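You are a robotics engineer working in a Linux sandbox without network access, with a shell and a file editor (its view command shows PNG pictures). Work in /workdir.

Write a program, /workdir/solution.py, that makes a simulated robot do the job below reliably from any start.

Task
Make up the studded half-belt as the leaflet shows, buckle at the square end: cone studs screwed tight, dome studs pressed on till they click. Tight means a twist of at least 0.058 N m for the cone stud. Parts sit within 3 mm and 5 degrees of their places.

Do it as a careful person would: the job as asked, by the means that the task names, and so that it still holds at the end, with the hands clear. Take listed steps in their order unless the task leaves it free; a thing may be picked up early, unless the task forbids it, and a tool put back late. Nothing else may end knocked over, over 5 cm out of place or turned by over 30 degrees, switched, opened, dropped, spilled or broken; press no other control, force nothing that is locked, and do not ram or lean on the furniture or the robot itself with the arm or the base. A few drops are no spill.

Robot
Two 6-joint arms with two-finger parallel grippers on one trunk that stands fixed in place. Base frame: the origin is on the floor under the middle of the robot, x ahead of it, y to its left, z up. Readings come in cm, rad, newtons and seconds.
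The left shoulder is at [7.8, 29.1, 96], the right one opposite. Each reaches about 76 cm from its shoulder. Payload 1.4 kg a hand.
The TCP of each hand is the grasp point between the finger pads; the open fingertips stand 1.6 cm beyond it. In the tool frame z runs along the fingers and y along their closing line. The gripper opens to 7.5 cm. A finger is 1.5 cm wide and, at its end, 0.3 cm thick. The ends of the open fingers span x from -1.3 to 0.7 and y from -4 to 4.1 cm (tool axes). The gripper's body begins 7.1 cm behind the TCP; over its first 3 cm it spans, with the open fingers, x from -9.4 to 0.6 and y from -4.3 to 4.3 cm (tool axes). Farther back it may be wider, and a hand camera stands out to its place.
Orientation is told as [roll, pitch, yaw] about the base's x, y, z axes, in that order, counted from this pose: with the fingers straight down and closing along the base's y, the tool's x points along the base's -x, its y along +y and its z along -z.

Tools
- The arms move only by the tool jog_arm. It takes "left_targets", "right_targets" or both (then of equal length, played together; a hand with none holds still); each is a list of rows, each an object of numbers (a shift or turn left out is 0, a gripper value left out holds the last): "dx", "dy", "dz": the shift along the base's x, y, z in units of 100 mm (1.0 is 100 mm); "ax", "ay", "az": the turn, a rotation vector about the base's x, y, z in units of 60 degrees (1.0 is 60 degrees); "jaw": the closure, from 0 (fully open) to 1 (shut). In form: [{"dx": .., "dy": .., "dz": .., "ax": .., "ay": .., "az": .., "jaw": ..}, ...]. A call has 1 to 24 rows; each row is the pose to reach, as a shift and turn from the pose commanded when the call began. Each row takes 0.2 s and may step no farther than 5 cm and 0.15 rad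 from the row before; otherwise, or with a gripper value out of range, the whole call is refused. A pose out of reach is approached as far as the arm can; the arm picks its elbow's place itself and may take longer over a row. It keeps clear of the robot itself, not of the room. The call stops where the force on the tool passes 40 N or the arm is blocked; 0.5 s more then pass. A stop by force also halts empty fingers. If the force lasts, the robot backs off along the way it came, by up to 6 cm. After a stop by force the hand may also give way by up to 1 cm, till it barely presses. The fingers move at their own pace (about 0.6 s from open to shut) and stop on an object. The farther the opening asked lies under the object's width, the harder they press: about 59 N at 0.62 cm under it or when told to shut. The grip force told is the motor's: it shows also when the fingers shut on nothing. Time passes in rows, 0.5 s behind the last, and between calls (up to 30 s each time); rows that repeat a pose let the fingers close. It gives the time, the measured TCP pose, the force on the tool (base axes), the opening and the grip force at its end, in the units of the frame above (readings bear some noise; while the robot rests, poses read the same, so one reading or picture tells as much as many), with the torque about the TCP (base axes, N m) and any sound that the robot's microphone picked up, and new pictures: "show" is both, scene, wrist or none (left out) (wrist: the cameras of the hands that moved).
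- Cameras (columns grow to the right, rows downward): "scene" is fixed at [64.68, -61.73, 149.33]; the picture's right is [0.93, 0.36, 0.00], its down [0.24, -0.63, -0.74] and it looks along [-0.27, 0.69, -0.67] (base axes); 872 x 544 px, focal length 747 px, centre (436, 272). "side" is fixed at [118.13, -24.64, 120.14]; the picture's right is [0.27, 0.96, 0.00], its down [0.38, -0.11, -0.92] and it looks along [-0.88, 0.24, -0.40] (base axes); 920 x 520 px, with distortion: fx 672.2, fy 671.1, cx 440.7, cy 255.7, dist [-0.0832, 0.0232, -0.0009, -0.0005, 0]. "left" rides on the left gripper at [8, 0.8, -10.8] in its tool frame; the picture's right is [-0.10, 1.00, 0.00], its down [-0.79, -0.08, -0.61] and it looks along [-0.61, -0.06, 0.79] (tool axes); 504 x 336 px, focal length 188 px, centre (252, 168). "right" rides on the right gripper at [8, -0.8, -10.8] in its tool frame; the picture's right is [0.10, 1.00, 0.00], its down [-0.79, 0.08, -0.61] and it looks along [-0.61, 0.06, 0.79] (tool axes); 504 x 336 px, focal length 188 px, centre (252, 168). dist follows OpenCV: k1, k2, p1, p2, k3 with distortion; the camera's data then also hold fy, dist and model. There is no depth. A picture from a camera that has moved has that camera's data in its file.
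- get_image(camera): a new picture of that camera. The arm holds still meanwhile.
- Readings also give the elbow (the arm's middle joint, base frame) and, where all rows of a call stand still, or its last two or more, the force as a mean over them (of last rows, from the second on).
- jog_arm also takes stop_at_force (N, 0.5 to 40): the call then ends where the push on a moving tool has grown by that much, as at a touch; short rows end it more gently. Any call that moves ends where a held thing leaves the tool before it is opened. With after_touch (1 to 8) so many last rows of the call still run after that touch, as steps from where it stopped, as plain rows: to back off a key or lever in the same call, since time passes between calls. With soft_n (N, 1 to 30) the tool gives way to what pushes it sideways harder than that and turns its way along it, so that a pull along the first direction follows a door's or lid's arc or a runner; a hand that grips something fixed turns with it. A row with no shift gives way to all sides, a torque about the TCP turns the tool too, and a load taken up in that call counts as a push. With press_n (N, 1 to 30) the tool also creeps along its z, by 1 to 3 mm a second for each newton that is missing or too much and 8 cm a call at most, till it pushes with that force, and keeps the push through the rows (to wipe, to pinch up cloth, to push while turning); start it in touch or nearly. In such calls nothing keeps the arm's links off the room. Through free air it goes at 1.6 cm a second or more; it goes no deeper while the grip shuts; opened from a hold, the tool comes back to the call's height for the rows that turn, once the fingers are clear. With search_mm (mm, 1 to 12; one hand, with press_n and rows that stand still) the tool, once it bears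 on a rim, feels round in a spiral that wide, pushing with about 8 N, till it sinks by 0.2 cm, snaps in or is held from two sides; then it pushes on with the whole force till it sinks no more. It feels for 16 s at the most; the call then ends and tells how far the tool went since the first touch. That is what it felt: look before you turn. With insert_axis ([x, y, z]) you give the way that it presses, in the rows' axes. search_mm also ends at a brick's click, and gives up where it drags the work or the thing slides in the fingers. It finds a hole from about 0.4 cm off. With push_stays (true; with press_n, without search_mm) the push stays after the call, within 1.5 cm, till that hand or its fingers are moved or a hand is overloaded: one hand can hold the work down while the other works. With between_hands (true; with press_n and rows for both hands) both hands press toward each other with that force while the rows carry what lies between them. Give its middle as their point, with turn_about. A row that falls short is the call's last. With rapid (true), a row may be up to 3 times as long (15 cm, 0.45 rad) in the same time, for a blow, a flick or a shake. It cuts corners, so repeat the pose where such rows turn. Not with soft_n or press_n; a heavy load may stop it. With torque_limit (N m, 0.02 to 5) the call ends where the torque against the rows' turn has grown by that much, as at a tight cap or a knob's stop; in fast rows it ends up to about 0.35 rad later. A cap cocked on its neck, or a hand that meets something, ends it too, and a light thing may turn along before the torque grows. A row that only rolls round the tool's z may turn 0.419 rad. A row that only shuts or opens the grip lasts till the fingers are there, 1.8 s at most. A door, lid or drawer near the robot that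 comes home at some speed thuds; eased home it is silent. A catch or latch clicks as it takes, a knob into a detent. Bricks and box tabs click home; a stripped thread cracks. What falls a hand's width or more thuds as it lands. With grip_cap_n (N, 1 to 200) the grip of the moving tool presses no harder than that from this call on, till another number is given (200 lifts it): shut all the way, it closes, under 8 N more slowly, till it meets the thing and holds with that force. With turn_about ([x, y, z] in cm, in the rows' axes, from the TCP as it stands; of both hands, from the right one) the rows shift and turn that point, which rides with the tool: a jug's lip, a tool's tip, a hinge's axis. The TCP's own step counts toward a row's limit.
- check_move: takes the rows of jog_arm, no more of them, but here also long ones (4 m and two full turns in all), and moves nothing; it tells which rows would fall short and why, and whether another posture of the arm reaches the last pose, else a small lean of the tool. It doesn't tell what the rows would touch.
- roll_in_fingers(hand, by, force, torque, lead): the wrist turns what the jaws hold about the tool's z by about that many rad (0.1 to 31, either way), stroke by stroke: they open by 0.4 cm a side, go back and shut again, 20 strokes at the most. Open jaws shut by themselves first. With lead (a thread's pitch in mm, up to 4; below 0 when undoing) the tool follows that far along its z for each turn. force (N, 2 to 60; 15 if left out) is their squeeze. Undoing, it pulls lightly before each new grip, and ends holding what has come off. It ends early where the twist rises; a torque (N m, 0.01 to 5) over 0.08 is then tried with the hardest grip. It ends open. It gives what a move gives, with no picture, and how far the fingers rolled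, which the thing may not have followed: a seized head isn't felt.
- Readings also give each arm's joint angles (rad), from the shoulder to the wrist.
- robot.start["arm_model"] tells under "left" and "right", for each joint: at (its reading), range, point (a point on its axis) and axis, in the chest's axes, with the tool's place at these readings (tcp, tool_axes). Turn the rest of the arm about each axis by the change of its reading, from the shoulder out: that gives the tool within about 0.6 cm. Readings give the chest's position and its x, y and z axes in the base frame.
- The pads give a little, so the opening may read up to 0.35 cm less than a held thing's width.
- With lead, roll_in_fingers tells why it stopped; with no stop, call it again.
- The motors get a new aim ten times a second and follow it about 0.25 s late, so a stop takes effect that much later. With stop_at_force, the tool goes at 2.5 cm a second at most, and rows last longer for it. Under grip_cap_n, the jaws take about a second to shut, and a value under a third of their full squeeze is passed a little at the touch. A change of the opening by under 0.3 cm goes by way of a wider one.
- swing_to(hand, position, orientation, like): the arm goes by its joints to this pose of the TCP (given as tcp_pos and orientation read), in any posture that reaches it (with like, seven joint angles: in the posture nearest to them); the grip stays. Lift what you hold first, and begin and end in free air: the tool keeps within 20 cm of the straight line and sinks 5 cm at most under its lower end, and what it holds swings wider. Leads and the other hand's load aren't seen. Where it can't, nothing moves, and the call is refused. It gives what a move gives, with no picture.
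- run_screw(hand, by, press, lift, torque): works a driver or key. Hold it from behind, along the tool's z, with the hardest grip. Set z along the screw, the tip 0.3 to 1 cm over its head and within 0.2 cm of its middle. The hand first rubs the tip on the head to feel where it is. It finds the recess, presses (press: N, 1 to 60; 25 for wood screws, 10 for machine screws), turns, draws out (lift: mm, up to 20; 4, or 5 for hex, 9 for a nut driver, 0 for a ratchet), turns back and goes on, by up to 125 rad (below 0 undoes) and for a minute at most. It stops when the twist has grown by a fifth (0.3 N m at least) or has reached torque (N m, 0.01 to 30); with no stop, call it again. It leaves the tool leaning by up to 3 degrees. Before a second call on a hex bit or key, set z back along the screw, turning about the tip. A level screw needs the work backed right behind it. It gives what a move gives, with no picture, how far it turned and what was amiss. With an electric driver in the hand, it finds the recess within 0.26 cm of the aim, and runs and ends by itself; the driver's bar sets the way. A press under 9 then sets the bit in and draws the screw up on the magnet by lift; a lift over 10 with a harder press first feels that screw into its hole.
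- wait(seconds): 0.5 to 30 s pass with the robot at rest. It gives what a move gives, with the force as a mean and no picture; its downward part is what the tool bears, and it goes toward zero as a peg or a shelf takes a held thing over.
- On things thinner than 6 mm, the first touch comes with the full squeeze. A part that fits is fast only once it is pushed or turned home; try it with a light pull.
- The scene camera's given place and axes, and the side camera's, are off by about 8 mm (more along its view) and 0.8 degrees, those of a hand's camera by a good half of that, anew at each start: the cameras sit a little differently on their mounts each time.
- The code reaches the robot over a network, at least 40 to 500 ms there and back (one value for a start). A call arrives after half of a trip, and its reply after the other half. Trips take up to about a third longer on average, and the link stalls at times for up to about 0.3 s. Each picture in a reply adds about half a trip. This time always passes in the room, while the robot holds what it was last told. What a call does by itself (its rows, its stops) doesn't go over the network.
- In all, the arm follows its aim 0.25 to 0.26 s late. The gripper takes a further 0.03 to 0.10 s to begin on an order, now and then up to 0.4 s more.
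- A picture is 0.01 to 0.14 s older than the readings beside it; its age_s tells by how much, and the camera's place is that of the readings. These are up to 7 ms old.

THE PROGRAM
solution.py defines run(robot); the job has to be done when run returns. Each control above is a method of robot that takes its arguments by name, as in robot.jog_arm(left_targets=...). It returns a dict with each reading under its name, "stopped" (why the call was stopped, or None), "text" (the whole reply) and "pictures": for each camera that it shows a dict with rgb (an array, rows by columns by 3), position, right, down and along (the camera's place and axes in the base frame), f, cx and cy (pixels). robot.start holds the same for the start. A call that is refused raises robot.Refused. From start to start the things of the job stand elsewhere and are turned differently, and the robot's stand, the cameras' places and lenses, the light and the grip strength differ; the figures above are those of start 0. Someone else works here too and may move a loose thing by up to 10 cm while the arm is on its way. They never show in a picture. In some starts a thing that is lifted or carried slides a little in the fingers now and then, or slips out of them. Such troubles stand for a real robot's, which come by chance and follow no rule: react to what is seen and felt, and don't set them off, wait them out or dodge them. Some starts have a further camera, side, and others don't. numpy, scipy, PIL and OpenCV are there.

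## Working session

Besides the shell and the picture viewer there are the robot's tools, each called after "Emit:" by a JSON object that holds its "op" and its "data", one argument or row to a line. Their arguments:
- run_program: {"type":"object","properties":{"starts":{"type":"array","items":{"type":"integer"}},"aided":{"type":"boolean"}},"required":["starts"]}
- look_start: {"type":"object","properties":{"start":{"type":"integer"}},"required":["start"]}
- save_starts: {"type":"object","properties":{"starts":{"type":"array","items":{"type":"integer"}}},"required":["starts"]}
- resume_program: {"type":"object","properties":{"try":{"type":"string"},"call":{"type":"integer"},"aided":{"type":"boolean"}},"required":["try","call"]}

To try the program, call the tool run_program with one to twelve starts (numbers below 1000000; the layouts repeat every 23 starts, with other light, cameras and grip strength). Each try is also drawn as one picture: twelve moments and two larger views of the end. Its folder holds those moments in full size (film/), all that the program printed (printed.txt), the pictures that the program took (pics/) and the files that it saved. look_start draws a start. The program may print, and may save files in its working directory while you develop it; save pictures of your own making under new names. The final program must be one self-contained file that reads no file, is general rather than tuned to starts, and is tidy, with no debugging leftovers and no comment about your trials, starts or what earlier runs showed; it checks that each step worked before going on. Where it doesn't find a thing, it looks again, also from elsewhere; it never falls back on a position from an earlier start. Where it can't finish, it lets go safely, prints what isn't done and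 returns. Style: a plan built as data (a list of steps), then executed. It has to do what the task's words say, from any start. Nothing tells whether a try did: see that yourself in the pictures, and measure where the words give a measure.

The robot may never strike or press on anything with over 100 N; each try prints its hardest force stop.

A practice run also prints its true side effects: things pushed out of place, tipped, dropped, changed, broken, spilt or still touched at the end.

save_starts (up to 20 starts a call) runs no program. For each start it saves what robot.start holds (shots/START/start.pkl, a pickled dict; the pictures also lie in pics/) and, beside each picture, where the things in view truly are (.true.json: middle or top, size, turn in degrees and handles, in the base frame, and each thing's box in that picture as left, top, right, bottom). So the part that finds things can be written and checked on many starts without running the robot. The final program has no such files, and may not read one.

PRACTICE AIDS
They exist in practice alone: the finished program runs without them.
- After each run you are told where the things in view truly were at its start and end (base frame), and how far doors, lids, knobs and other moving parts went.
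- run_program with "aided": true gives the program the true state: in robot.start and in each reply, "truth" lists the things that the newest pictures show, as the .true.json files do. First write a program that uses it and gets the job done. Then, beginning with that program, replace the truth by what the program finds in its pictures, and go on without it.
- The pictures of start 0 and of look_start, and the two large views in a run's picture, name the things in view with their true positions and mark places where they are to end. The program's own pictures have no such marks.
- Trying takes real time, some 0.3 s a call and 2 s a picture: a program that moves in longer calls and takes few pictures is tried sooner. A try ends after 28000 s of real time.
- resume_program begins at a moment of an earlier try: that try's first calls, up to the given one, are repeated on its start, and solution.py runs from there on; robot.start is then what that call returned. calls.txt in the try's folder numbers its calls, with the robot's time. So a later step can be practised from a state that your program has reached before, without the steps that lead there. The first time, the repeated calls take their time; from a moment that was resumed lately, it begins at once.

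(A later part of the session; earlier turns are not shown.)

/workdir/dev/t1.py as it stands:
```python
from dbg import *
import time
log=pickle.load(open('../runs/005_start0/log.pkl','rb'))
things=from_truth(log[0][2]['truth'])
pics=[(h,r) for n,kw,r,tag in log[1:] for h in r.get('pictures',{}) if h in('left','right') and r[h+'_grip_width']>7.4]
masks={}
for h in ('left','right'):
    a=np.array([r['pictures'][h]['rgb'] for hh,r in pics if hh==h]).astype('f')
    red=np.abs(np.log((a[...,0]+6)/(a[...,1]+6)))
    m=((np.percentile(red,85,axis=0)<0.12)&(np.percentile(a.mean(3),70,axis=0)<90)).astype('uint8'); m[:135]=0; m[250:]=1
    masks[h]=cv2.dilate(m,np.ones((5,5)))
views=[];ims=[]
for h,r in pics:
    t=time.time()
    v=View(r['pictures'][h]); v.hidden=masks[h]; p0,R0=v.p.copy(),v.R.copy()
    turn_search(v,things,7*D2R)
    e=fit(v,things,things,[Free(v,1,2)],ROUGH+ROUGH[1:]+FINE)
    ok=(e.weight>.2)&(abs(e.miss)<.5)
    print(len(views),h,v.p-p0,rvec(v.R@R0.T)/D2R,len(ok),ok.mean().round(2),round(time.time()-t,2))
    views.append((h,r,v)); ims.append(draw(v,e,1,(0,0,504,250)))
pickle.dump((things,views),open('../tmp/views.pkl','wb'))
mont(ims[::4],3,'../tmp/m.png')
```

```bash
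cd /workdir/src && cat skills.py job.py
```

```text
from grasp import *

# ---------------------------------------------------------------- handling the parts

OUTER_HOLES = {"buckle tab": 2.1, "ring tab": 2.1, "filler strip": 3.4, "face strap": 11.2}
CARRY_GRIP, FULL_GRIP, HOLD_DOWN = 25, 200, 8  # N
TIGHT_TWIST, PROOF_TWIST, WRIST_FRICTION = 0.11, 0.08, 0.1  # N m; the task asks for 0.058 at least
THREAD_PITCH, THREAD_TURNS = 0.08, 5.9


def holes(kind):
    return np.outer([-1, 1], [OUTER_HOLES.get(kind, 0), 0, 0])


def misfit(thing, goal):
    """How far each outer hole of a part is from where a goal pose has it."""
    return thing.at(holes(thing.kind)) - goal.at(holes(thing.kind))


def close_in(bench, arm, thing, grip, shift=0.0):
    """Brings the open fingers to a grip on a thing, by sight."""
    bench.make_way(arm)
    arm.travel((thing @ grip).shifted(shift + 2.5 * UP), grip.opening, show="wrist")
    bench.expect(arm, thing, 0.3, 2)
    for attempt in range(3):
        arm.settle((thing @ grip).shifted(shift), (0.2, 0.2, 0.1))
        bench.expect(arm, thing, 0.1, 1)
        off = arm.tool.at(FINGERTIP * UP) - (thing @ grip).at(FINGERTIP * UP) - shift
        if norm(off / [0.25, 0.25, 0.13]) < 1 + 0.2 * attempt:
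            return
    if norm(off) > 0.35:
        raise Trouble(f"the fingers did not get to the {thing.kind}")


def take_up(bench, thing, carry):
    arm, grip, scoop = carry.arm, carry.grip, isinstance(carry.grip, Scoop)
    thing.move_to(carry.start)
    close_in(bench, arm, thing, grip, -1.5 * thing.R @ grip.inward if scoop else 0.0)
    if scoop:
        arm.slide((thing @ grip).p - arm.tool.p, 0.4)
        arm.slide(0.7 * ((thing @ grip).p - arm.tool.p))
        arm.along(edge_arc(arm, thing, grip, 0, grip.slope - 0.8 / grip.span))
        thing.move_to(thing @ grip.raised(grip.slope))
    arm.set_jaws(0, CARRY_GRIP)
    if abs(arm.opening - grip.width + 0.1) > 0.35:
        arm.set_jaws(grip.opening)
        raise Trouble(f"the fingers did not close on the {thing.kind}")
    middle = thing.at([grip.point[0], 0, PINCH[thing.kind][1] / 2])
    thing.move_to(thing.shifted(-arm.tool.local(middle)[1] * arm.tool.R[:, 1]))
    arm.hold(thing, carry)
    arm.slide(1.2 * UP, 0.5)


def edge_arc(arm, lying, scoop, first, last):
    """Tool poses that follow a part's near edge while it tilts about its far edge from one angle to another."""
    edge = [(lying @ scoop.raised(angle)).at(-scoop.span / 2 * scoop.inward) for angle in np.linspace(first, last, 7)]
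    return [arm.tool.shifted(point - edge[0]) for point in edge[1:]]


def set_down(bench, carry):
    """Lays the held part on a free spot of the bench or on its rest."""
    arm, grip, scoop = carry.arm, carry.grip, isinstance(carry.grip, Scoop)
    landing = carry.end @ grip.raised(grip.slope) if scoop else carry.end
    arm.travel(arm.placing(landing).shifted(2.5 * UP), show="wrist")
    bench.look(arm)
    goal = arm.placing(landing)
    height = min(arm.lowest(goal), arm.lowest(goal, [arm.held]) - carry.end.p[2])
    arm.approach(goal.shifted((0.7 - height) * UP))
    arm.lower(goal.shifted((0.03 - height) * UP))
    thing = arm.release()
    thing.move_to(carry.end)
    thing.cov = flat(0.4, 3, thing)
    arm.set_jaws(grip.opening)
    if scoop:
        arm.along(edge_arc(arm, thing, grip, grip.slope - 0.8 / grip.span, np.arcsin(REST_TOP / grip.span)))
        arm.slide(-2 * thing.R @ grip.inward, 0.4)
    arm.slide(3 * UP, show="wrist")
    bench.expect(arm, thing)


def line_up(bench, arm, place):
    """Steers the held part to a pose in the backing strap's frame."""
    thing = arm.held
    for attempt in range(6):
        arm.settle(arm.placing(bench.strap @ place), (0.08, 0.08, 0.3))
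        bench.expect(arm, bench.strap)
        if norm(misfit(thing, bench.strap @ place) / [0.08, 0.08, 0.35]).max() < 1 + 0.15 * attempt:
            return
    raise Trouble(f"the {thing.kind} could not be lined up")


def thread_on(bench, arm, seat):
    """Lowers the held part over its posts as far as the fingers let it go."""
    thing = arm.held
    top = max(top for x, top in zip(POSTS, POST_TOPS) if abs(x - seat.p[0]) < OUTER_HOLES.get(thing.kind, 0) + 1)
    above = seat.shifted((top + 0.35 - seat.p[2]) * UP)
    lookouts = [above.shifted([0, y, 0.8]) for y in ((5, 0) if thing.kind == "face strap" else (0,))]
    for offset in (0, 0, 0.12, -0.12, 0.25, -0.25):
        for lookout in lookouts:
            arm.travel(arm.placing(bench.strap @ lookout), clear=3.2 if thing.kind == "face strap" else 4.8, show="wrist")
            bench.expect(arm, bench.strap, 0.1, 0.5)
        aside = offset * rot(bearing(bench.strap.local(arm.camera.p) - seat.p) * UP)[:, 0]
        line_up(bench, arm, above.shifted(aside))
        goal = arm.placing(bench.strap @ seat.shifted(aside))
        arm.clicked = False
        ahead = arm.lower(goal.shifted(max(0, seat.p[2] + 0.1 - arm.lowest(goal, arm.fingers)) * UP))
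        bench.expect(arm, bench.strap, 0.1, 0.5)
        sunk = top - thing.at(holes(thing.kind))[:, 2].max()
        say('    sunk', sunk, 'ahead', ahead, *misfit(thing, bench.strap @ seat), st(arm))
        if arm.clicked or sunk > (0.14 if "stud" in thing.kind else 0.22):
            return
        arm.slide((0.6 + ahead) * UP, 0.3)
        if thing.kind == "cone stud" and bench.hooked(arm, seat):
            return arm.lower(goal)
    raise Trouble(f"the {thing.kind} would not go over its posts")


def press_home(arm):
    """Presses the held dome stud down till it clicks."""
    for _ in range(5):
        if arm.clicked:
            return
        arm.press(5)
    if not arm.clicked:
        arm.press(-25)
        arm.slide(2 * UP, 0.5)
        raise Trouble("the dome stud did not click")


def put_on(bench, kind, seat):
    """Fetches a part and puts it on its posts; gives the part."""
    thing = bench.choose(kind, bench.strap.at(seat.p))
    for _ in range(3):
        source, target = Site(bench, thing, thing), Site(bench, thing, (bench.strap @ seat).shifted(1.15 * UP))
        carry = plan_carry(bench, source, target, grips(kind))
        limit = carry.cost - 2 if carry else 40
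        relay = limit > 4 and plan_relay(bench, thing, source, target, limit)
        if not relay:
            break
        take_up(bench, thing, relay)
        set_down(bench, relay)
    if relay or not carry:
        raise Trouble(f"no hand can take the {kind} to its place")
    arm, seat = carry.arm, bench.strap.inverse() @ carry.end.shifted(-1.15 * UP)
    take_up(bench, thing, carry)
    thread_on(bench, arm, seat)
    if kind == "dome stud":
        press_home(arm)
    if kind == "cone stud":
        seat = seat.shifted(THREAD_TURNS * THREAD_PITCH * UP)
    arm.ease_off()
    bench.fix(arm.release(), seat)
    arm.set_jaws(carry.grip.opening)
    arm.slide(2.5 * UP, show="wrist")
    bench.check_seat(arm, thing, seat)
    return thing


class Strokes:
    """Turns a cone stud that stands on its post, stroke by stroke. The stud's height keeps count of the turns."""

    def __init__(self, bench, thing, seat):
        self.bench, self.thing, self.seat = bench, thing, seat
        plan = plan_strokes(bench, thing, bench.strap.at(seat.p) + 0.15 * UP)
        if not plan:
            raise Trouble("no hand can turn the cone stud")
        self.arm, self.grip, self.first, self.last = plan
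        say('   strokes', self.arm.name, (self.first - self.last) / DEG, 'pitch', 180 - self.grip.tilt / DEG)
        thing.move_to(Pose(thing.p, rot((self.first + self.last) / 2 * UP)))
        close_in(bench, self.arm, thing, self.grip, (seat.p[2] + 0.3 - thing.p[2]) * UP)
        self.lags = np.tile(self.arm.command - self.arm.joints, (2, 1))

    @property
    def bearing(self):
        middle = (self.first + self.last) / 2
        return middle + (Pose(R=rot(-middle * UP)) @ self.arm.tool @ self.grip.inverse()).yaw

    @property
    def turns_left(self):
        return (self.thing.p[2] - self.seat.p[2]) / THREAD_PITCH

    def arc(self, end, step=15 * DEG, lift=0.3):
        angles = np.linspace(self.bearing, end, int(abs(end - self.bearing) / step) + 2)[1:]
        return [Pose(self.bench.strap.at(self.seat.p) + lift * UP, rot(angle * UP)) @ self.grip for angle in angles]

    def swing_back(self, end, look):
        self.arm.sweep(self.arc(end), self.lags[0], self.grip.opening, rapid=True, grip_cap_n=FULL_GRIP,
                       show="wrist" if look else "none")
        if look:
            self.bench.expect(self.arm, self.thing, 0.3, 2)

    def count(self, angle):
        self.thing.move_to(self.thing.shifted(-min(angle / (2 * np.pi), self.turns_left) * THREAD_PITCH * UP))

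    def run_down(self):
        """Spins the stud down with light, quick strokes, till it is about to seat."""
        for stroke in range(80):
            if self.turns_left < 0.4 + (self.first - self.last) / (2 * np.pi):
                return
            self.swing_back(self.first, look=stroke % 5 == 1)
            say('    back', self.arm.tool.p - self.arc(self.bearing)[0].p, end='')
            self.arm.sweep(self.arc(self.last), self.lags[1], self.grip.width - 0.35, rapid=True)
            if abs(self.arm.opening - self.grip.width) < 0.25:
                self.count(self.first - self.bearing)
            say(' fwd', self.arm.tool.p - self.arc(self.bearing)[0].p, self.turns_left, self.arm.opening, self.arm.reply['t'])
        raise Trouble("the fingers do not get hold of the cone stud")

    def twist(self, end, limit):
        """Turns while pressing down, so that the belt cannot turn along; tells whether the stud resists beyond a limit."""
        self.arm.press(HOLD_DOWN)
        stopped = self.arm.pressing(self.arc(end, 4 * DEG), HOLD_DOWN, torque_limit=limit)
        say('    twist', limit, stopped, (self.bearing - end) / DEG, self.arm.twist, st(self.arm))
        if stopped:
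            return True
        twist = self.arm.twist
        self.arm.press(-HOLD_DOWN)
        return twist > limit + WRIST_FRICTION

    def tighten(self):
        """Turns on with the full grip till the stud resists, and makes sure that it resists a second time."""
        middle, half = (self.first + self.last) / 2, min((self.first - self.last) / 2, 45 * DEG)
        for _ in range(int((self.turns_left + 2.5) * np.pi / half)):
            self.swing_back(middle + half, look=True)
            self.arm.settle(self.arc(middle + half, lift=0.15)[-1], (0.2, 0.2, 0.12))
            self.arm.set_jaws(0, FULL_GRIP)
            if abs(self.arm.opening - self.grip.width) > 0.3:
                continue
            if self.twist(middle - half, TIGHT_TWIST) and self.twist(self.bearing - 24 * DEG, PROOF_TWIST):
                return
            self.count(2 * half)
        raise Trouble("the cone stud does not get tight")


def screw_tight(bench, thing, seat):
    strokes = Strokes(bench, thing, seat)
    strokes.run_down()
    strokes.tighten()
    strokes.arm.set_jaws(strokes.grip.opening)
    strokes.arm.slide(3 * UP, show="wrist")
    bench.check_seat(strokes.arm, thing, seat, 0.2)
from skills import *

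# ---------------------------------------------------------------- the job

Step = namedtuple("Step", "part x z yaw screwed", defaults=(0.0, False))
ATTEMPTS = 5


def leaflet():
    """The steps in their order. x runs along the backing strap from its square end to its round end."""
    return [Step("buckle tab", -9.1, BACKING_TOP),
            Step("filler strip", 0.0, BACKING_TOP),
            Step("ring tab", 9.1, BACKING_TOP, np.pi),
            Step("face strap", 0.0, FILLER_TOP),
            *(Step("rosette washer", x, FACE_TOP) for x in (-11.2, 11.2)),
            *(Step("cone stud", x, WASHER_TOP if abs(x) > 10 else FACE_TOP, screwed=True) for x in (11.2, 7.0, -7.0, -11.2)),
            *(Step("dome stud", x, FACE_TOP) for x in (3.4, 0.0, -3.4))]


def carry_out(bench, step):
    seat = Pose([step.x, 0, step.z], rot(step.yaw * UP))
    thing = bench.seated(step.part, seat) or put_on(bench, step.part, seat)
    if step.screwed:
        screw_tight(bench, thing, seat)


def prepare(bench):
    bench.survey()
    for arm in bench.arms[::-1]:
        bench.make_way(arm)
        bench.calibrate(arm)


def empty_hands(bench):
    """Puts back whatever is still held, and lifts the open hands clear."""
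    for arm in bench.arms:
        if arm.held:
            with contextlib.suppress(Trouble):
                set_down(bench, arm.carry if isinstance(arm.carry.grip, Scoop) else arm.carry._replace(end=arm.carry.start))
        if arm.held:
            arm.lower(arm.tool.shifted(-arm.lowest(arm.tool) * UP), 0.5)
            arm.release()
        if arm.lowest(arm.tool) < 4:
            arm.set_jaws(min(arm.opening + 1.2, FULL_OPENING))
            arm.slide(4 * UP)


def persist(bench, action, kinds=()):
    """Tries an action till it works; in between, frees the hands and looks where everything is."""
    for attempt in range(ATTEMPTS):
        try:
            if attempt:
                empty_hands(bench)
                bench.survey(kinds)
            return action()
        except (Trouble, bench.robot.Refused) as trouble:
            print("Trouble:", trouble)
            bench.forget(getattr(trouble, "lost", None))
    raise Trouble("giving up")


def run(robot):
    bench, plan = Bench(robot), leaflet()
    try:
        persist(bench, lambda: prepare(bench))
        while plan:
            persist(bench, lambda: carry_out(bench, plan[0]), [plan[0].part])
            plan.pop(0)
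    except Trouble:
        with contextlib.suppress(Trouble, robot.Refused):
            empty_hands(bench)
    with contextlib.suppress(Trouble, robot.Refused):
        bench.make_way()
    print("Not done: " + ", ".join(step.part for step in plan) if plan else "The half-belt is made up.")
```

```bash
cd /workdir/src && cat harness.py xlib.py xw.py build.py rp.py tr.py ed.py ld.py off.py mont.py; cat ../brief.sh ../lg.sh; nproc; free -g; df -h /workdir | tail -1
```

```text
# ================= dev harness
import pickle, os, sys, time, traceback
np.set_printoptions(precision=2, suppress=True, linewidth=220)
_out = None
def say(*a, **k):
    global _out
    if _out is None: _out = open('out.txt', 'w')
    __import__("builtins").print(*[round(float(x), 2) if isinstance(x, (float, np.floating)) else x for x in a], file=_out, flush=True, **k)
def extra(r):
    return ' | '.join(l for l in r['text'].split('\n') if not l.startswith(('left_', 'right_', 'chest', 't:', 'left joints', 'right joints', 'pictures')))
class Spy:
    def __init__(s, robot, n=0):
        s._r, s.start, s.Refused, s.n, s.log, s.truth = robot, robot.start, robot.Refused, n, [], robot.start.get('truth')
    def __getattr__(s, name):
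        def f(**kw):
            s.n += 1
            r = getattr(s._r, name)(**kw)
            if r.get('truth') and r.get('pictures'): s.truth = r['truth']
            s.log.append((s.n, name, kw, {k: v for k, v in r.items() if k != 'pictures'}))
            e = re.sub(r'stops so far: [^|]*(\| )?', '', extra(r))
            if e and name != 'get_image': say('   #%d' % s.n, e[:110])
            return r
        return f
def draw(view, sc=2):
    im = cv2.resize(np.ascontiguousarray(view.rgb[..., ::-1].astype(np.uint8)), None, fx=sc, fy=sc, interpolation=cv2.INTER_CUBIC)
    e = Edges(view, view.things).search(1.5)
    for uv, w, m in zip(e.uv, e.weight, e.miss()):
        cv2.circle(im, tuple(int(round(k)) for k in (uv + .5) * sc - .5), 0, (255, 0, 0) if w < 0.3 else (0, 255, 0) if abs(m) < 0.5 else (0, 0, 255), -1)
    return im[:460] if view.size[0] < 600 else im
OFF = {'buckle tab': -1.8, 'ring tab': -1.25, 'backing strap': -0.5}
def true_frame(spy):
    if not hasattr(Spy, 'W'):
        L = pickle.load(open('/workdir/tmp/layouts.pkl', 'rb'))
        f = [t for t in spy.truth if t['name'] == 'filler strip'][0]['centre']
        i = min(L, key=lambda i: min(norm(p[:2] - f[:2]) for k, p, R in L[i]['things'] if k == 'filler strip'))
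        k, p, R = L[i]['things'][0]
        Spy.W = Pose(p, rot(round(bearing(R[:, 0]) / (45 * DEG)) * 45 * DEG * UP)).inverse()
    return Spy.W
def truth(b, t):
    if not b.robot.truth: return ''
    W = true_frame(b.robot); own = Thing(t.kind).corners
    c = t.at([OFF.get(t.kind, 0), 0, (own[:, 2].max() + own[:, 2].min()) / 2])
    m = [x for x in b.robot.truth if x['name'] == t.kind]
    if not m: return ''
    x = min(m, key=lambda x: norm(W.at(x['centre']) - c))
    return f"[true-est {W.at(x['centre']) - c} foot {x['foot_top_z'][0] - 74:.1f} tilt {x.get('tilt')} yaw {x.get('yaw')}]"
_look = Bench.look
LOOKS = []
def look(b, arm, *a, **k):
    before = arm.tool.shifted(); g0 = arm.held and arm.tool.inverse() @ arm.held; t = time.time()
    view = _look(b, arm, *a, **k)
    s = ''; LOOKS.append((b.robot.n, arm.name, arm.joints, None, before.p, before.R, arm.tool.p, arm.tool.R, arm.errors, arm.base.p, arm.base.R))
    if arm.held:
        g = arm.tool.inverse() @ arm.held
        s = f'held {g.p - g0.p} {rotvec(g.R @ g0.R.T) / DEG} m={arm.held.match or 0:.2f} {truth(b, arm.held)}'
    low = [f'{t.kind}:{t.match:.1f}' for t in b.things if t.shown > 15 and t.match < 0.3]
    say(f'  look#{b.robot.n}', arm.name[0], arm.tool.p - before.p, round(norm(rotvec(arm.tool.R @ before.R.T)) / DEG, 1), f'M{matching(b.standing()):.2f}', s, *low)
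    os.makedirs('v', exist_ok=True); cv2.imwrite(f'v/{b.robot.n:03d}{arm.name[0]}.jpg', draw(view), [1, 95, cv2.IMWRITE_JPEG_SAMPLING_FACTOR, cv2.IMWRITE_JPEG_SAMPLING_FACTOR_444])
    return view
Bench.look = look
class _P(pickle.Pickler):
    def persistent_id(s, o):
        if isinstance(o, View) and o.size[0] > 600: return ('view', dict(f=o.f, cx=o.centre[0] + .5, cy=o.centre[1] + .5, rgb=o.rgb.astype(np.uint8)), o.p, o.R)
        if isinstance(o, Spy): return ('robot',)
        if isinstance(o, Shape): return ('shape', [k for k, v in SHAPES.items() if v is o][0])
        if isinstance(o, type) and globals().get(o.__name__) is o and o.__module__ == Pose.__module__: return ('class', o.__name__)
def checkpoint(b, tag=''):
    os.makedirs('ck', exist_ok=True)
    with open(f'ck/{b.robot.n}.pkl', 'wb') as f: _P(f).dump((b, getattr(Spy, 'W', None)))
def restore(path, spy):
    class U(pickle.Unpickler):
        def persistent_load(s, k): return spy if k[0] == 'robot' else View(k[1], Pose(*k[2:])) if k[0] == 'view' else SHAPES[k[1]] if k[0] == 'shape' else globals()[k[1]]
    b, W = U(open(path, 'rb')).load()
    if W is not None: Spy.W = W
    Thing.covered = False
    return b
def st(arm):
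    r = arm.reply; n = arm.name
    return f"#{arm.robot.n} F{np.array(r[n+'_wrist_force'])} T{np.array(r[n+'_torque'])} w{r[n+'_grip_width']} g{r[n+'_grasp_force']}"
def rawtruth(b, t):
    W = true_frame(b.robot)
    m = [x for x in b.robot.truth if x['name'] == t.kind]
    return min(m, key=lambda x: norm(W.at(x['centre']) - t.p))

T0 = time.time()
def print(*a): say('!!', *a)
_take_up = take_up
def take_up(b, thing, c):
    y, r, p = Rotation.from_matrix(c.grip.R @ DOWN).as_euler('ZXY') / DEG
    say(f'  take {type(c.grip).__name__} {c.arm.name} cost {c.cost:.1f} pitch {-p:.0f} roll {r:.0f} at {c.grip.point} from {thing.p} to {c.end.p} spare {c.arm.solve(c.start @ c.grip)[1]:.1f} {c.arm.solve(c.end @ c.grip)[1]:.1f}')
    _take_up(b, thing, c); say('   got', st(c.arm))
_carry_out = carry_out
def carry_out(b, step):
    say(f'== {step.part} {step.x} #{b.robot.n} t={b.robot.log[-1][3].get("t") if b.robot.log else 0} real={time.time() - T0:.0f}'); checkpoint(b)
    _carry_out(b, step)
_run = run
_Bench = Bench
def whole(robot, ck=None, steps=None):
    global leaflet, prepare
    spy = Spy(robot, ck[1] if ck else 0)
    if spy.truth and not ck: true_frame(spy)
    if steps is not None:
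        plan = [leaflet()[i] for i in steps]; leaflet = lambda: plan
    if ck:
        b = restore(f'/workdir/runs/{ck[0]}/ck/{ck[1]}.pkl', spy)
        Bench.__init__ = lambda s, r: vars(s).update(vars(b)); prepare = lambda b: None
    try: _run(spy)
    except Exception: say(traceback.format_exc())
    say(f'end real={time.time() - T0:.0f}')
    pickle.dump((spy.log, LOOKS), open('log.pkl', 'wb'))
def run(robot):
    whole(robot, globals().get('CK'), globals().get('STEPS'))
import sys,re
mods=['geom','shapes','vis','survey','arm','cell','grasp','skills','job']
import os
mods=[m for m in mods if os.path.exists(f'/workdir/src/{m}.py')]
src=[re.sub(r'^from (%s) import \*\n\n?'%'|'.join(mods),'',open(f'/workdir/src/{m}.py').read(),flags=re.M) for m in mods]
s='\n\n'.join(src)
if len(sys.argv)==1: s=re.sub(r'^ *say\(.*\n','',s,flags=re.M)
else:
    s+=open('/workdir/src/harness.py').read()+open('/workdir/src/xlib.py').read()+'\n'+'\n'.join(sys.argv[2:])+'\n'+open('/workdir/src/'+sys.argv[1]).read()
open('/workdir/solution.py','w').write(s); compile(s,'solution.py','exec'); print(len(s.split('\n')),'lines')
"""replay(run, ck, stop): feeds a run's logged replies to its own code from a checkpoint till a call"""
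import pickle, glob, json, os, cv2, numpy as np
class Stop(BaseException): pass
def pictures(run, log):
    files = sorted(glob.glob(f'/workdir/runs/{run}/pics/*.png'), key=lambda f: int(os.path.basename(f).split('_')[0]))
    want = [(n, kw.get('camera') or [k[:-8] for k in kw if k.endswith('_targets')][0]) for n, name, kw, r in log if name == 'get_image' or kw.get('show') == 'wrist']
    return {n: (c, f) for (n, c), f in zip(want, files[len(files) - len(want):])}
def pic(f):
    return dict(json.load(open(f[:-3] + 'json')), rgb=cv2.imread(f)[..., ::-1].copy())
def replay(run, ck, stop, step, src=None, ckrun=None, snap=False):
    src = src or f'/workdir/runs/{run}/solution.py'
    G = {'__name__': '<run_path>'}; exec(compile(open(src).read(), src, 'exec'), G)
    G['say'] = lambda *a, **k: print(*[round(float(x), 2) if isinstance(x, (float, np.floating)) else x for x in a])
    log = pickle.load(open(f'/workdir/runs/{run}/log.pkl', 'rb'))[0]; P = pictures(run, log); L = {e[0]: e for e in log}
    os.makedirs('/workdir/tmp/rp', exist_ok=True); os.chdir('/workdir/tmp/rp')
    class R:
        start = {}; Refused = KeyError
        def __getattr__(s, name):
            def f(**kw):
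                if spy.n > stop: spy.n -= 1; raise Stop
                n, nm, _, r = L[spy.n]; assert nm == name, (n, nm, name)
                return dict(r, pictures={P[n][0]: pic(P[n][1])} if n in P else {})
            return f
    spy = G['Spy'](R(), ck); b = G['restore'](f'/workdir/runs/{ckrun or run}/ck/{ck}.pkl', spy)
    if snap:
        G['say'] = lambda *a, **k: 0; old = G['Bench'].look
        def look(b, arm):
            if not arm.reply.get('pictures', {}).get(arm.name): arm.reply = dict(arm.reply, pictures={arm.name: b.picture(arm.name)})
            b.who, b.tr = arm.name, spy.truth; G['checkpoint'](b); return old(b, arm)
        G['Bench'].look = look
    try: G['_carry_out'](b, G['leaflet']()[step])
    except Stop: pass
    except G['Trouble'] as t: print('Trouble', t)
    return G, b
def code(src='/workdir/solution.py'):
    G = {'__name__': '<run_path>'}; exec(compile(open(src).read(), src, 'exec'), G)
    G['say'] = lambda *a, **k: print(*[round(float(x), 2) if isinstance(x, (float, np.floating)) else x for x in a], **k)
    os.makedirs('/workdir/tmp/rp', exist_ok=True); os.chdir('/workdir/tmp/rp'); return G
def snap(G, n, path=None):
    class R: start = {}; Refused = KeyError
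    spy = G['Spy'](R, n); b = G['restore'](path or f'/workdir/tmp/rp/ck/{n}.pkl', spy); spy.truth = getattr(b, 'tr', None)
    return b, b.arms[getattr(b, 'who', '') == 'right']
def zoom(G, view, p, half=22, sc=8):
    u, v = np.rint(view.project(p)).astype(int) - half; u, v = max(u, 0), max(v, 0)
    im = cv2.resize(np.ascontiguousarray(view.rgb[v:v + 2 * half, u:u + 2 * half, ::-1].astype(np.uint8)), None, fx=sc, fy=sc, interpolation=cv2.INTER_CUBIC)
    e = G['Edges'](view, view.things).search(1.5)
    for uv, w, m in zip(e.uv, e.weight, e.miss()):
        cv2.circle(im, tuple(int(round(k)) for k in (uv - [u, v] + .5) * sc - .5), 1, (255, 0, 0) if w < 0.3 else (0, 255, 0) if abs(m) < 0.5 else (0, 0, 255), -1)
    return im
def show(ims, cols=5):
    h, w = max(i.shape[0] for i in ims), max(i.shape[1] for i in ims); cols = min(cols, len(ims))
    ims = [np.pad(i, ((0, h - i.shape[0]), (0, w - i.shape[1]), (0, 0))) for i in ims] + [np.zeros((h, w, 3), np.uint8)] * (-len(ims) % cols)
    cv2.imwrite('/workdir/tmp/m.png', np.vstack([np.hstack(ims[i:i + cols]) for i in range(0, len(ims), cols)]))
import pickle,sys
log=pickle.load(open(f'/workdir/runs/{sys.argv[1]}/log.pkl','rb'))[0]; a,b=int(sys.argv[2]),int(sys.argv[3]); last=None
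for n,name,kw,r in log:
    if a<=n<=b and r.get('truth') and (name=='get_image' or kw.get('show')=='wrist'):
        s=' '.join(f"{x['name'][:4]}{x['centre']}y{x['yaw']:.0f}t{x['tilt']}".replace(', ',' ') for x in r['truth'] if any(k in x['name'] for k in sys.argv[4:]))
        if s!=last: print(n,s)
        last=s
def rep(f, *pairs):
    p = '/workdir/src/' + f; s = open(p).read()
    for a, b in zip(pairs[::2], pairs[1::2]):
        assert s.count(a) == 1, (f, s.count(a), a[:70])
        s = s.replace(a, b)
    open(p, 'w').write(s)
def between(f, a, b, new):
    p = '/workdir/src/' + f; s = open(p).read()
    assert s.count(a) == 1, (f, s.count(a), a)
    i = s.index(a); j = s.index(b, i + 1) if b else len(s)
    open(p, 'w').write(s[:i] + new + s[j:])
import runpy, pickle, sys, glob
import numpy as np
def load(run, n=None, src='/workdir/solution.py'):
    G = {'__name__': '<run_path>'}
    exec(compile(open(src).read(), src, 'exec'), G)
    G['say'] = lambda *a: print(*a)
    class R: start = {}; Refused = Exception
    spy = G['Spy'](R, n or 0)
    b = G['restore'](f'/workdir/runs/{run}/ck/{n}.pkl', spy) if n else None
    log, looks = pickle.load(open(f'/workdir/runs/{run}/log.pkl', 'rb'))
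    return G, b, log, looks
from grasp import *
from dbg import *
class R0: pass
def bench_of(i):
    r=R0(); r.start=pickle.load(open(f'/workdir/shots/{i}/start.pkl','rb'))
    b=Bench(r); W,things,cam=layout(i)
    b.things=things; b.mat,b.strap=things[:2]; b.scene=View(r.start['pictures']['scene'],cam)
    for a in b.arms: a.base=W; a.take(r.start)
    return b
def gdesc(grip):
    y,r,p=Rotation.from_matrix(grip.R@DOWN).as_euler('ZXY')/DEG
    return -p,r,grip.at([0,0,1.2])[0]
import sys,cv2,numpy as np
def mont(ims,cols,out,labels=None):
    h=max(i.shape[0] for i in ims);w=max(i.shape[1] for i in ims)
    rows=(len(ims)+cols-1)//cols
    M=np.zeros((rows*h,cols*w,3),np.uint8)
    for k,i in enumerate(ims):
        y,x=k//cols*h,k%cols*w
        M[y:y+i.shape[0],x:x+i.shape[1]]=i
        if labels: cv2.putText(M,str(labels[k]),(x+3,y+13),0,0.45,(0,255,255),1)
    cv2.imwrite(out,M)
if __name__=='__main__':
    # mont.py cols scale x0,y0,x1,y1|- files
    cols=int(sys.argv[1]);sc=float(sys.argv[2]);crop=sys.argv[3]
    ims=[]
    for f in sys.argv[4:]:
        i=cv2.imread(f)
        if crop!='-':
            a=list(map(int,crop.split(',')));i=i[a[1]:a[3],a[0]:a[2]]
        ims.append(cv2.resize(i,None,fx=sc,fy=sc,interpolation=cv2.INTER_CUBIC if sc>1 else cv2.INTER_AREA))
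    mont(ims,cols,'/workdir/tmp/m.png',[f.split('/')[-1][:-4] for f in sys.argv[4:]])
cd /workdir; date; n=${1:-$(ls runs | tail -1 | cut -d_ -f1)}; for d in runs/${n}_start*; do echo $d; grep -E '^(==|!!|end|Traceback|[A-Za-z]*Error)' $d/out.txt | sed -E 's/^== ([a-z]{4})[a-z ]* (-?[0-9.]+) (#[0-9]+).*/\1\3/' | cut -c1-100 | tr '\n' ' '; echo; done
# lg.sh run from to [width]
cd /workdir; python3 - "$@" <<'P'
import sys,re
a,b=int(sys.argv[2]),int(sys.argv[3]); w=int(sys.argv[4]) if len(sys.argv)>4 else 140; n=0
for l in open(f'runs/{sys.argv[1]}/out.txt'):
    m=re.search(r'#(\d+)',l)
    if m: n=int(m[1])
    if a<=n<=b:
        l=re.sub(r' T\[[^]]*\]','',l); l=re.sub(r'(held \[[^]]*\]) \[[^]]*\]',r'\1',l); l=re.sub(r'\[ +','[',l); l=re.sub(r' +\]',']',l); l=re.sub(r' +',' ',l); l=re.sub(r'(?<![\d])0\.(?=\d)','.',l); l=re.sub(r'-?0\.(?=[ \]])','0',l); l=l.replace('true-est ','').replace('look#','#')
        print(l.strip()[:w])
P
2
               total        used        free      shared  buff/cache   available
Mem:               3           0           3           0           0           3
Swap:              0           0           0
/dev/vda        252G  4.2G   77G   6% /
```

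View /workdir/start0/pics/000_scene.png

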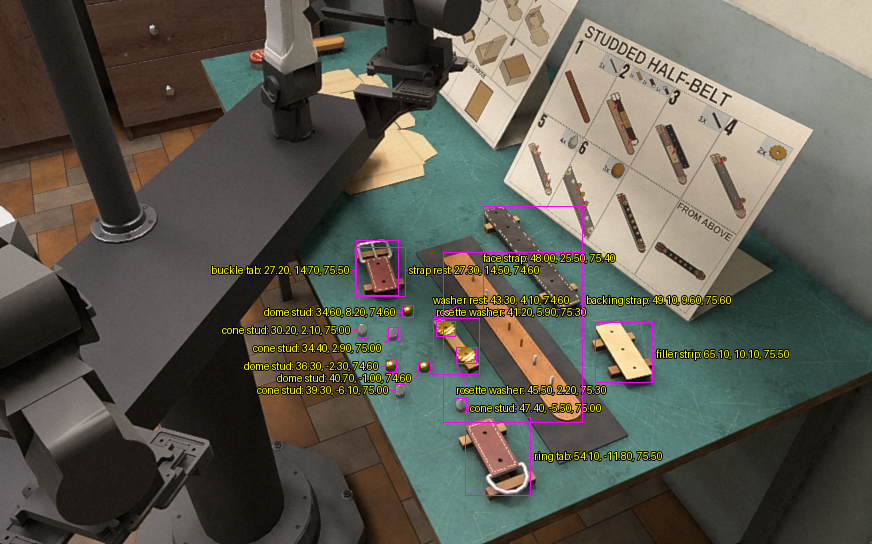

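```bash
cd /workdir; sh brief.sh 030; ls shots | wc -l; ls shots | sort -n | tr '\n' ' '; cat src/dbg.py; cat src/t1.py
```

```text
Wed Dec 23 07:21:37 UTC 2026
runs/030_start23
buck#11 fill#65 ring#88 face#108 rose#124 rose#140 cone#156 cone#229 cone#302 cone#368 !! Trouble: the cone stud is not where it should be cone#373 !! Trouble: stopped in row 21 (left hand): the force on the tool passed its limit at 40 N (the readi cone#376 !! Trouble: stopped in row 21 (left hand): the force on the tool passed its limit at 40 N (the readi cone#379 !! Trouble: stopped in row 23 (left hand): the force on the tool passed its limit at 40 N (the readi cone#382 !! Trouble: stopped in row 24 (left hand): the force on the tool passed its limit at 40 N (the readi !! Not done: cone stud, dome stud, dome stud, dome stud end real=1146 
runs/030_start26
buck#11 fill#29 ring#46 face#70 !! Trouble: the backing strap is not where it should be face#90 rose#106 rose#121 cone#140 cone#224 cone#299 !! Trouble: the backing strap is not where it should be cone#353 cone#392 dome#458 !! Trouble: no hand can take the dome stud to its place dome#460 !! Trouble: no hand can take the dome stud to its place dome#461 !! Trouble: no hand can take the dome stud to its place dome#462 !! Trouble: stopped in row 4 (left hand): the force on the tool passed its limit at 40 N (the readin dome#480 dome#501 dome#520 !! The half-belt is made up. end real=1622 
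runs/030_start28
buck#11 !! Trouble: the buckle tab slipped out of the fingers buck#19 fill#42 ring#64 !! Trouble: the ring tab could not be lined up ring#98 face#119 rose#145 rose#162 cone#183 cone#268 cone#354 cone#446 !! Trouble: the hand's camera does not show what it should cone#451 !! Trouble: the hand's camera does not show what it should cone#462 !! Trouble: the hand's camera does not show what it should cone#472 !! Trouble: the hand's camera does not show what it should cone#481 !! Trouble: the fingers did not close on the cone stud !! Not done: cone stud, dome stud, dome stud, dome stud end real=1242 
runs/030_start30
buck#10 fill#31 ring#45 face#65 rose#85 rose#99 cone#117 cone#210 !! Trouble: the hand's camera does not show what it should cone#266 !! Trouble: stopped in row 6 (left hand): the force on the tool passed its limit at 40 N (the readin cone#286 cone#325 cone#400 !! Trouble: the cone stud is not where it should be cone#406 dome#481 dome#499 dome#515 !! The half-belt is made up. end real=1575 
runs/030_start36
buck#11 fill#31 !! Trouble: the fingers did not close on the filler strip fill#51 !! Trouble: no hand can take the filler strip to its place fill#52 !! Trouble: no hand can take the filler strip to its place fill#53 !! Trouble: no hand can take the filler strip to its place fill#54 !! Trouble: no hand can take the filler strip to its place !! Not done: filler strip, ring tab, face strap, rosette washer, rosette washer, cone stud, cone stu end real=140 
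runs/030_start37
buck#11 fill#32 !! Trouble: the filler strip is not where it should be fill#60 ring#83 face#102 rose#126 rose#144 cone#162 cone#254 cone#332 cone#412 dome#500 dome#520 dome#545 !! The half-belt is made up. end real=1516 
runs/030_start41
buck#11 fill#36 ring#77 face#101 rose#122 rose#141 cone#156 cone#244 cone#322 cone#410 !! Trouble: the cone stud is not where it should be cone#415 dome#486 dome#504 dome#522 !! The half-belt is made up. end real=1590 
runs/030_start44
buck#10 fill#36 ring#74 face#95 !! Trouble: the backing strap is not where it should be face#131 !! Trouble: the backing strap is not where it should be face#168 !! Trouble: the backing strap is not where it should be face#196 rose#196 !! Trouble: the rosette washer does not sit in its place rose#231 rose#255 !! Trouble: the fingers did not close on the rosette washer rose#266 !! Trouble: the fingers did not close on the rosette washer rose#276 !! Trouble: the rosette washer is not where it should be rose#281 !! Trouble: the rosette washer is not where it should be rose#288 !! Trouble: the rosette washer is not where it should be !! Not done: rosette washer, cone stud, cone stud, cone stud, cone stud, dome stud, dome stud, dome  end real=564 
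23
0 1 2 3 4 5 6 7 8 9 10 11 12 13 14 15 16 17 18 19 20 21 22 from vis import *
import pickle, json, glob, time, sys
from mont import mont
np.set_printoptions(precision=3, suppress=True, linewidth=200)
def layout(i):
    L=pickle.load(open('/workdir/tmp/layouts.pkl','rb'))[i]
    W=Pose(*L['things'][0][1:]).inverse()
    return W,[Thing('backing strap' if k=='belt' else k,W@Pose(p,R)) for k,p,R in L['things']],W@Pose(*L['cam'])
def campose(pic):
    u,_,vt=np.linalg.svd(np.c_[pic['right'],pic['down'],pic['along']]); return Pose(pic['position'],u@vt)
def draw(view,e=None,sc=2,crop=None,gamma=1):
    im=np.ascontiguousarray((255*(view.rgb[...,::-1]/255)**gamma).astype(np.uint8))
    x0,y0,x1,y1=crop or (0,0,*view.size)
    im=cv2.resize(im[y0:y1,x0:x1],None,fx=sc,fy=sc,interpolation=cv2.INTER_CUBIC)
    if e is None: e=Edges(view,view.things).search(1.5)
    if e is not False:
      for uv,w,m in zip(view.project(e.points()),e.weight,e.miss()):
        c=(255,0,0) if w<0.3 else (0,255,0) if abs(m)<0.5 else (0,0,255)
        q=((uv-[x0,y0]+.5)*sc-.5)
        cv2.circle(im,tuple(int(round(k)) for k in q),1 if sc>2 else 0,c,-1)
    return im
def all_truth(i):
    th={}
    for f in glob.glob(f'/workdir/shots/{i}/pics/*.true.json'):
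        for t in json.load(open(f))['things']: th[(t['name'],tuple(t['centre']))]=t
    return list(th.values())
from dbg import *
T,V=pickle.load(open('../tmp/views3.pkl','rb'))
W=Pose(*T[0][1:]).inverse()
things=[Thing('mat')]+[Thing('backing strap' if k=='belt' else k,W@Pose(p,R)) for k,p,R in T]
for a,b in zip(things,things[1:]):
    if b.kind=='tab rest': b.p=b.at([-1.64 if a.kind[0]=='b' else -1.16,0,0])
rng=np.random.default_rng(1); sp,sr=float(sys.argv[1]),float(sys.argv[2]); ims=[];out=[]
for i,(h,r,p,R) in enumerate(V):
    true=W@Pose(p,R)
    v=View(r['pictures'][h],Pose(true.p+sp*rng.standard_normal(3),rot(sr*DEG*rng.standard_normal(3))@true.R),things)
    u=Unknown(v,spread(sp,sr)); t=time.time()
    align([v],things,u); t1=time.time(); a=(norm(v.p-true.p),norm(rotvec(v.R@true.R.T))/DEG)
    e=refine([v],things,[u])[0]
    out.append((*a,norm(v.p-true.p),norm(rotvec(v.R@true.R.T))/DEG,np.mean([t.match for t in things if t.match is not None]),len(e.uv),t1-t,time.time()-t1))
    if out[-1][2]>.1: print(i,np.array(out[-1]),true.p[2].round())
    if i in (37,38,39,42): ims.append(draw(v,e,2,(60,0,444,170)))
print(np.median(out,0))
mont(ims,2,'../tmp/m.png')
```

```bash
cd /workdir; sh lg.sh 030_start26 299 356 150; (cd src; python tr.py 030_start26 295 360 backing)
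```

```text
#299 r [.15 .07 -.11] .2 M.77
seat cone stud .68 [-.01 -.02 .1] .0 strap [1.5 -.9 0] 1.13 [[-.02 -.01 -.03] foot 1.7 tilt 0 yaw 41.0]
== cone stud -7.0 #299 t=741.6 real=896
take Grip left cost .1 pitch 18 roll 0 at [0 0 .75] from [-7.54 -13.85 0] to [-5.5 -1.03 2.88] spare 11.6 3.1
#303 l [-.01 .05 .01] .4 M.87
#306 l [0 -.03 -.02] .1 M.90
got #308 F[2.3 -2. -3.8] w1.24 g20.8
#309 l [.01 .08 .06] .4 M.89 held [0 0 0] m=.78 [[.02 0 -.06] foot 3.9 tilt 0 yaw -145.0]
#313 l [-.01 .02 .03] .0 M.88 held [.05 0 .07] m=.89 [[-.02 .05 .03] foot 2.8 tilt 0 yaw -145.0]
#318 l [.02 -.02 -.01] .0 M.88 held [0 0 0] m=.82 [[-.04 .05 .03] foot 2.9 tilt 1 yaw -145.0]
#321 l [.06 -.04 0] .1 M.88 held [0 0 0] m=.86 [[-.02 .01 .05] foot 2.9 tilt 1 yaw -145.0]
#327 l [.12 -.05 .14] .2 M.87 held [0 0 0] m=.87 [[-.02 -.02 .04] foot 2.2 tilt 0 yaw -143.0]
sunk .35 ahead .66 [.01 -.03 .43] [.01 -.03 .43] #327 F[.6 -1.5 10.8] w1.24 g20.9
#331 l [-.13 0 -.23] .3 M.88
seat cone stud 1.0 [.01 -.01 -.01] .0 strap [1.49 -.9 0] 1.05 [[-.04 -.04 .01] foot 2.2 tilt 0 yaw -143.0]
strokes left 150.0 pitch 26.0
#332 l [.04 .1 .12] .4 M.88
#336 l [.03 0 -.02] .1 M.83
back [.15 .06 .17] fwd [-.16 .05 -.06] 5.48 1.27 824.6
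#339 l [.16 .18 .3] .8 M.87
back [.3 .28 .51] fwd [-.17 -.01 .06] 5.07 1.24 831.6
back [.09 -.07 0] fwd [-.09 .07 .03] 4.65 1.3 838.0
back [-.11 .05 -.01] fwd [.01 .06 0] 4.24 1.3 844.6
back [-.08 -.03 -.16] fwd [.08 -.04 -.02] 3.82 1.24 851.3
back [.05 .05 .07] fwd [-.09 .06 .05] 3.4 1.27 858.1
#349 l [.06 .06 .07] .2 M.53 backing strap:.2 face strap:.1 cone stud:.2
!! Trouble: the backing strap is not where it should be
== cone stud -7.0 #353 t=None real=1053
strokes left 150.0 pitch 26.0
#355 l [-.03 .06 -.04] .3 M.87
299 back[50.5 -4.5 75.6]y-89t0
327 back[50.6 -4.5 75.6]y-89t0
339 back[50.5 -4.4 75.6]y-89t0
349 back[49.0 -4.2 75.6]y-100t0
353 
355 back[49.0 -4.2 75.6]y-101t0
360 back[48.9 -4.2 75.6]y-100t0
```

```bash
cd /workdir; sh lg.sh 030_start26 452 486 150; echo; sh lg.sh 030_start28 64 98 150
```

```text
#454 stopped in row 23 (left hand): the torque grew by the amount asked; the commanded pose is now the measured one
twist .11 True .98 -.04 #454 F[-1.6 1.3 .4] w1.27 g58.1
#456 stopped in row 2 (left hand): the torque grew by the amount asked; the commanded pose is now the measured one
twist .08 True 22.47 -.01 #456 F[3.8 -1.9 2.4] w1.27 g57.9
#458 l [.05 -.05 -.11] .4 M.84
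seat cone stud .97 [0 0 .02] .0 strap [.54 -3.87 0] -12.0 [[-.02 -.04 .06] foot 2.0 tilt 0 yaw 23.0]
== dome stud 3.4 #458 t=1164.7 real=1439
!! Trouble: no hand can take the dome stud to its place
== dome stud 3.4 #460 t=None real=1446
!! Trouble: no hand can take the dome stud to its place
== dome stud 3.4 #461 t=None real=1451
!! Trouble: no hand can take the dome stud to its place
== dome stud 3.4 #462 t=None real=1455
take Grip left cost 8.3 pitch 34 roll 0 at [0 0 .63] from [10.84 -9.2 0] to [3.91 -4.57 2.88] spare 5.1 7.3
#464 l [.07 .07 -.02] .4 M.84
#469 l [.12 .06 .39] .6 M.71
#474 l [.09 .31 .47] .6 M.66 backing strap:.2
#476 stopped in row 4 (left hand): the force on the tool passed its limit at 40 N (the readings are from after the
!! Trouble: stopped in row 4 (left hand): the force on the tool passed its limit at 40 N (the readings are from after the stop); the commanded pose is
== dome stud 3.4 #480 t=None real=1513
take Grip right cost .0 pitch 10 roll 0 at [0 0 .63] from [10.87 -9.23 0] to [4.55 -3.94 2.88] spare 10.0 6.1
#482 r [0 .02 .04] .0 M.79
#484 r [-.01 -.03 .02] .2 M.81
got #486 F[2.4 1.5 -1.9] w1.46 g22.1

#64 r [.04 -.06 -.12] .2 M.89
seat filler strip .87 [-.01 .02 -.07] 1.56 strap [.08 -.02 0] .15 [[.03 0 .09] foot .8 tilt 0 yaw -89.0]
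== ring tab 9.1 #64 t=142.1 real=121
take Grip right cost .6 pitch 6 roll 0 at [-.7 0 .6] from [17.59 -10.83 1.17] to [9.18 0 1.93] spare 7.1 5.2
#65 r [-.01 .04 .05] .3 M.91
#67 r [-.04 .02 .02] .1 M.92
got #69 F[-.4 -.1 -2.5] w3.52 g21.7
#70 r [0 -.06 .05] .1 M.90 held [.05 .01 -.01] m=.79 [[.04 0 .05] foot 4.0 tilt 1 yaw 90.0]
#75 r [.02 .01 -.04] .2 M.90 held [0 0 0] m=.79 [[.12 .01 -.02] foot 3.0 tilt 0 yaw 90.0] cone stud:.2
#77 r [.05 -.02 -.04] .1 M.89 held [0 0 0] m=.80 [[.1 .01 -.05] foot 3.0 tilt 0 yaw 90.0]
#79 r [-.01 .02 .08] .1 M.88 held [-.11 0 .65] m=.77 [[.24 -.03 -.08] foot 2.5 tilt 1 yaw 90.0] cone stud:.3
#83 r [-.16 -.08 .02] .2 M.89 held [-.03 0 .05] m=.77 [[.32 -.04 -.05] foot 2.8 tilt 3 yaw 90.0]
#85 r [.14 .07 -.03] .1 M.92 held [.22 0 -.06] m=.80 [[.04 -.02 -.02] foot 2.8 tilt 3 yaw 90.0]
#90 r [-.03 -.01 -.02] .1 M.89 held [0 0 0] m=.81 [[.08 -.05 -.03] foot 3.2 tilt 0 yaw 90.0]
!! Trouble: the ring tab could not be lined up
#91 r [-.01 .04 .01] .1 M.94 held [-.01 0 .01] m=.84 [[.08 -.02 -.02] foot 3.6 tilt 0 yaw 96.0]
#96 r [-.07 -.07 -.1] .1 M.93
== ring tab 9.1 #98 t=None real=173
take Grip right cost .6 pitch 6 roll 0 at [-.7 0 .6] from [17.6 -10.82 1.17] to [9.15 -.01 1.93] spare 7.0 5.2
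```

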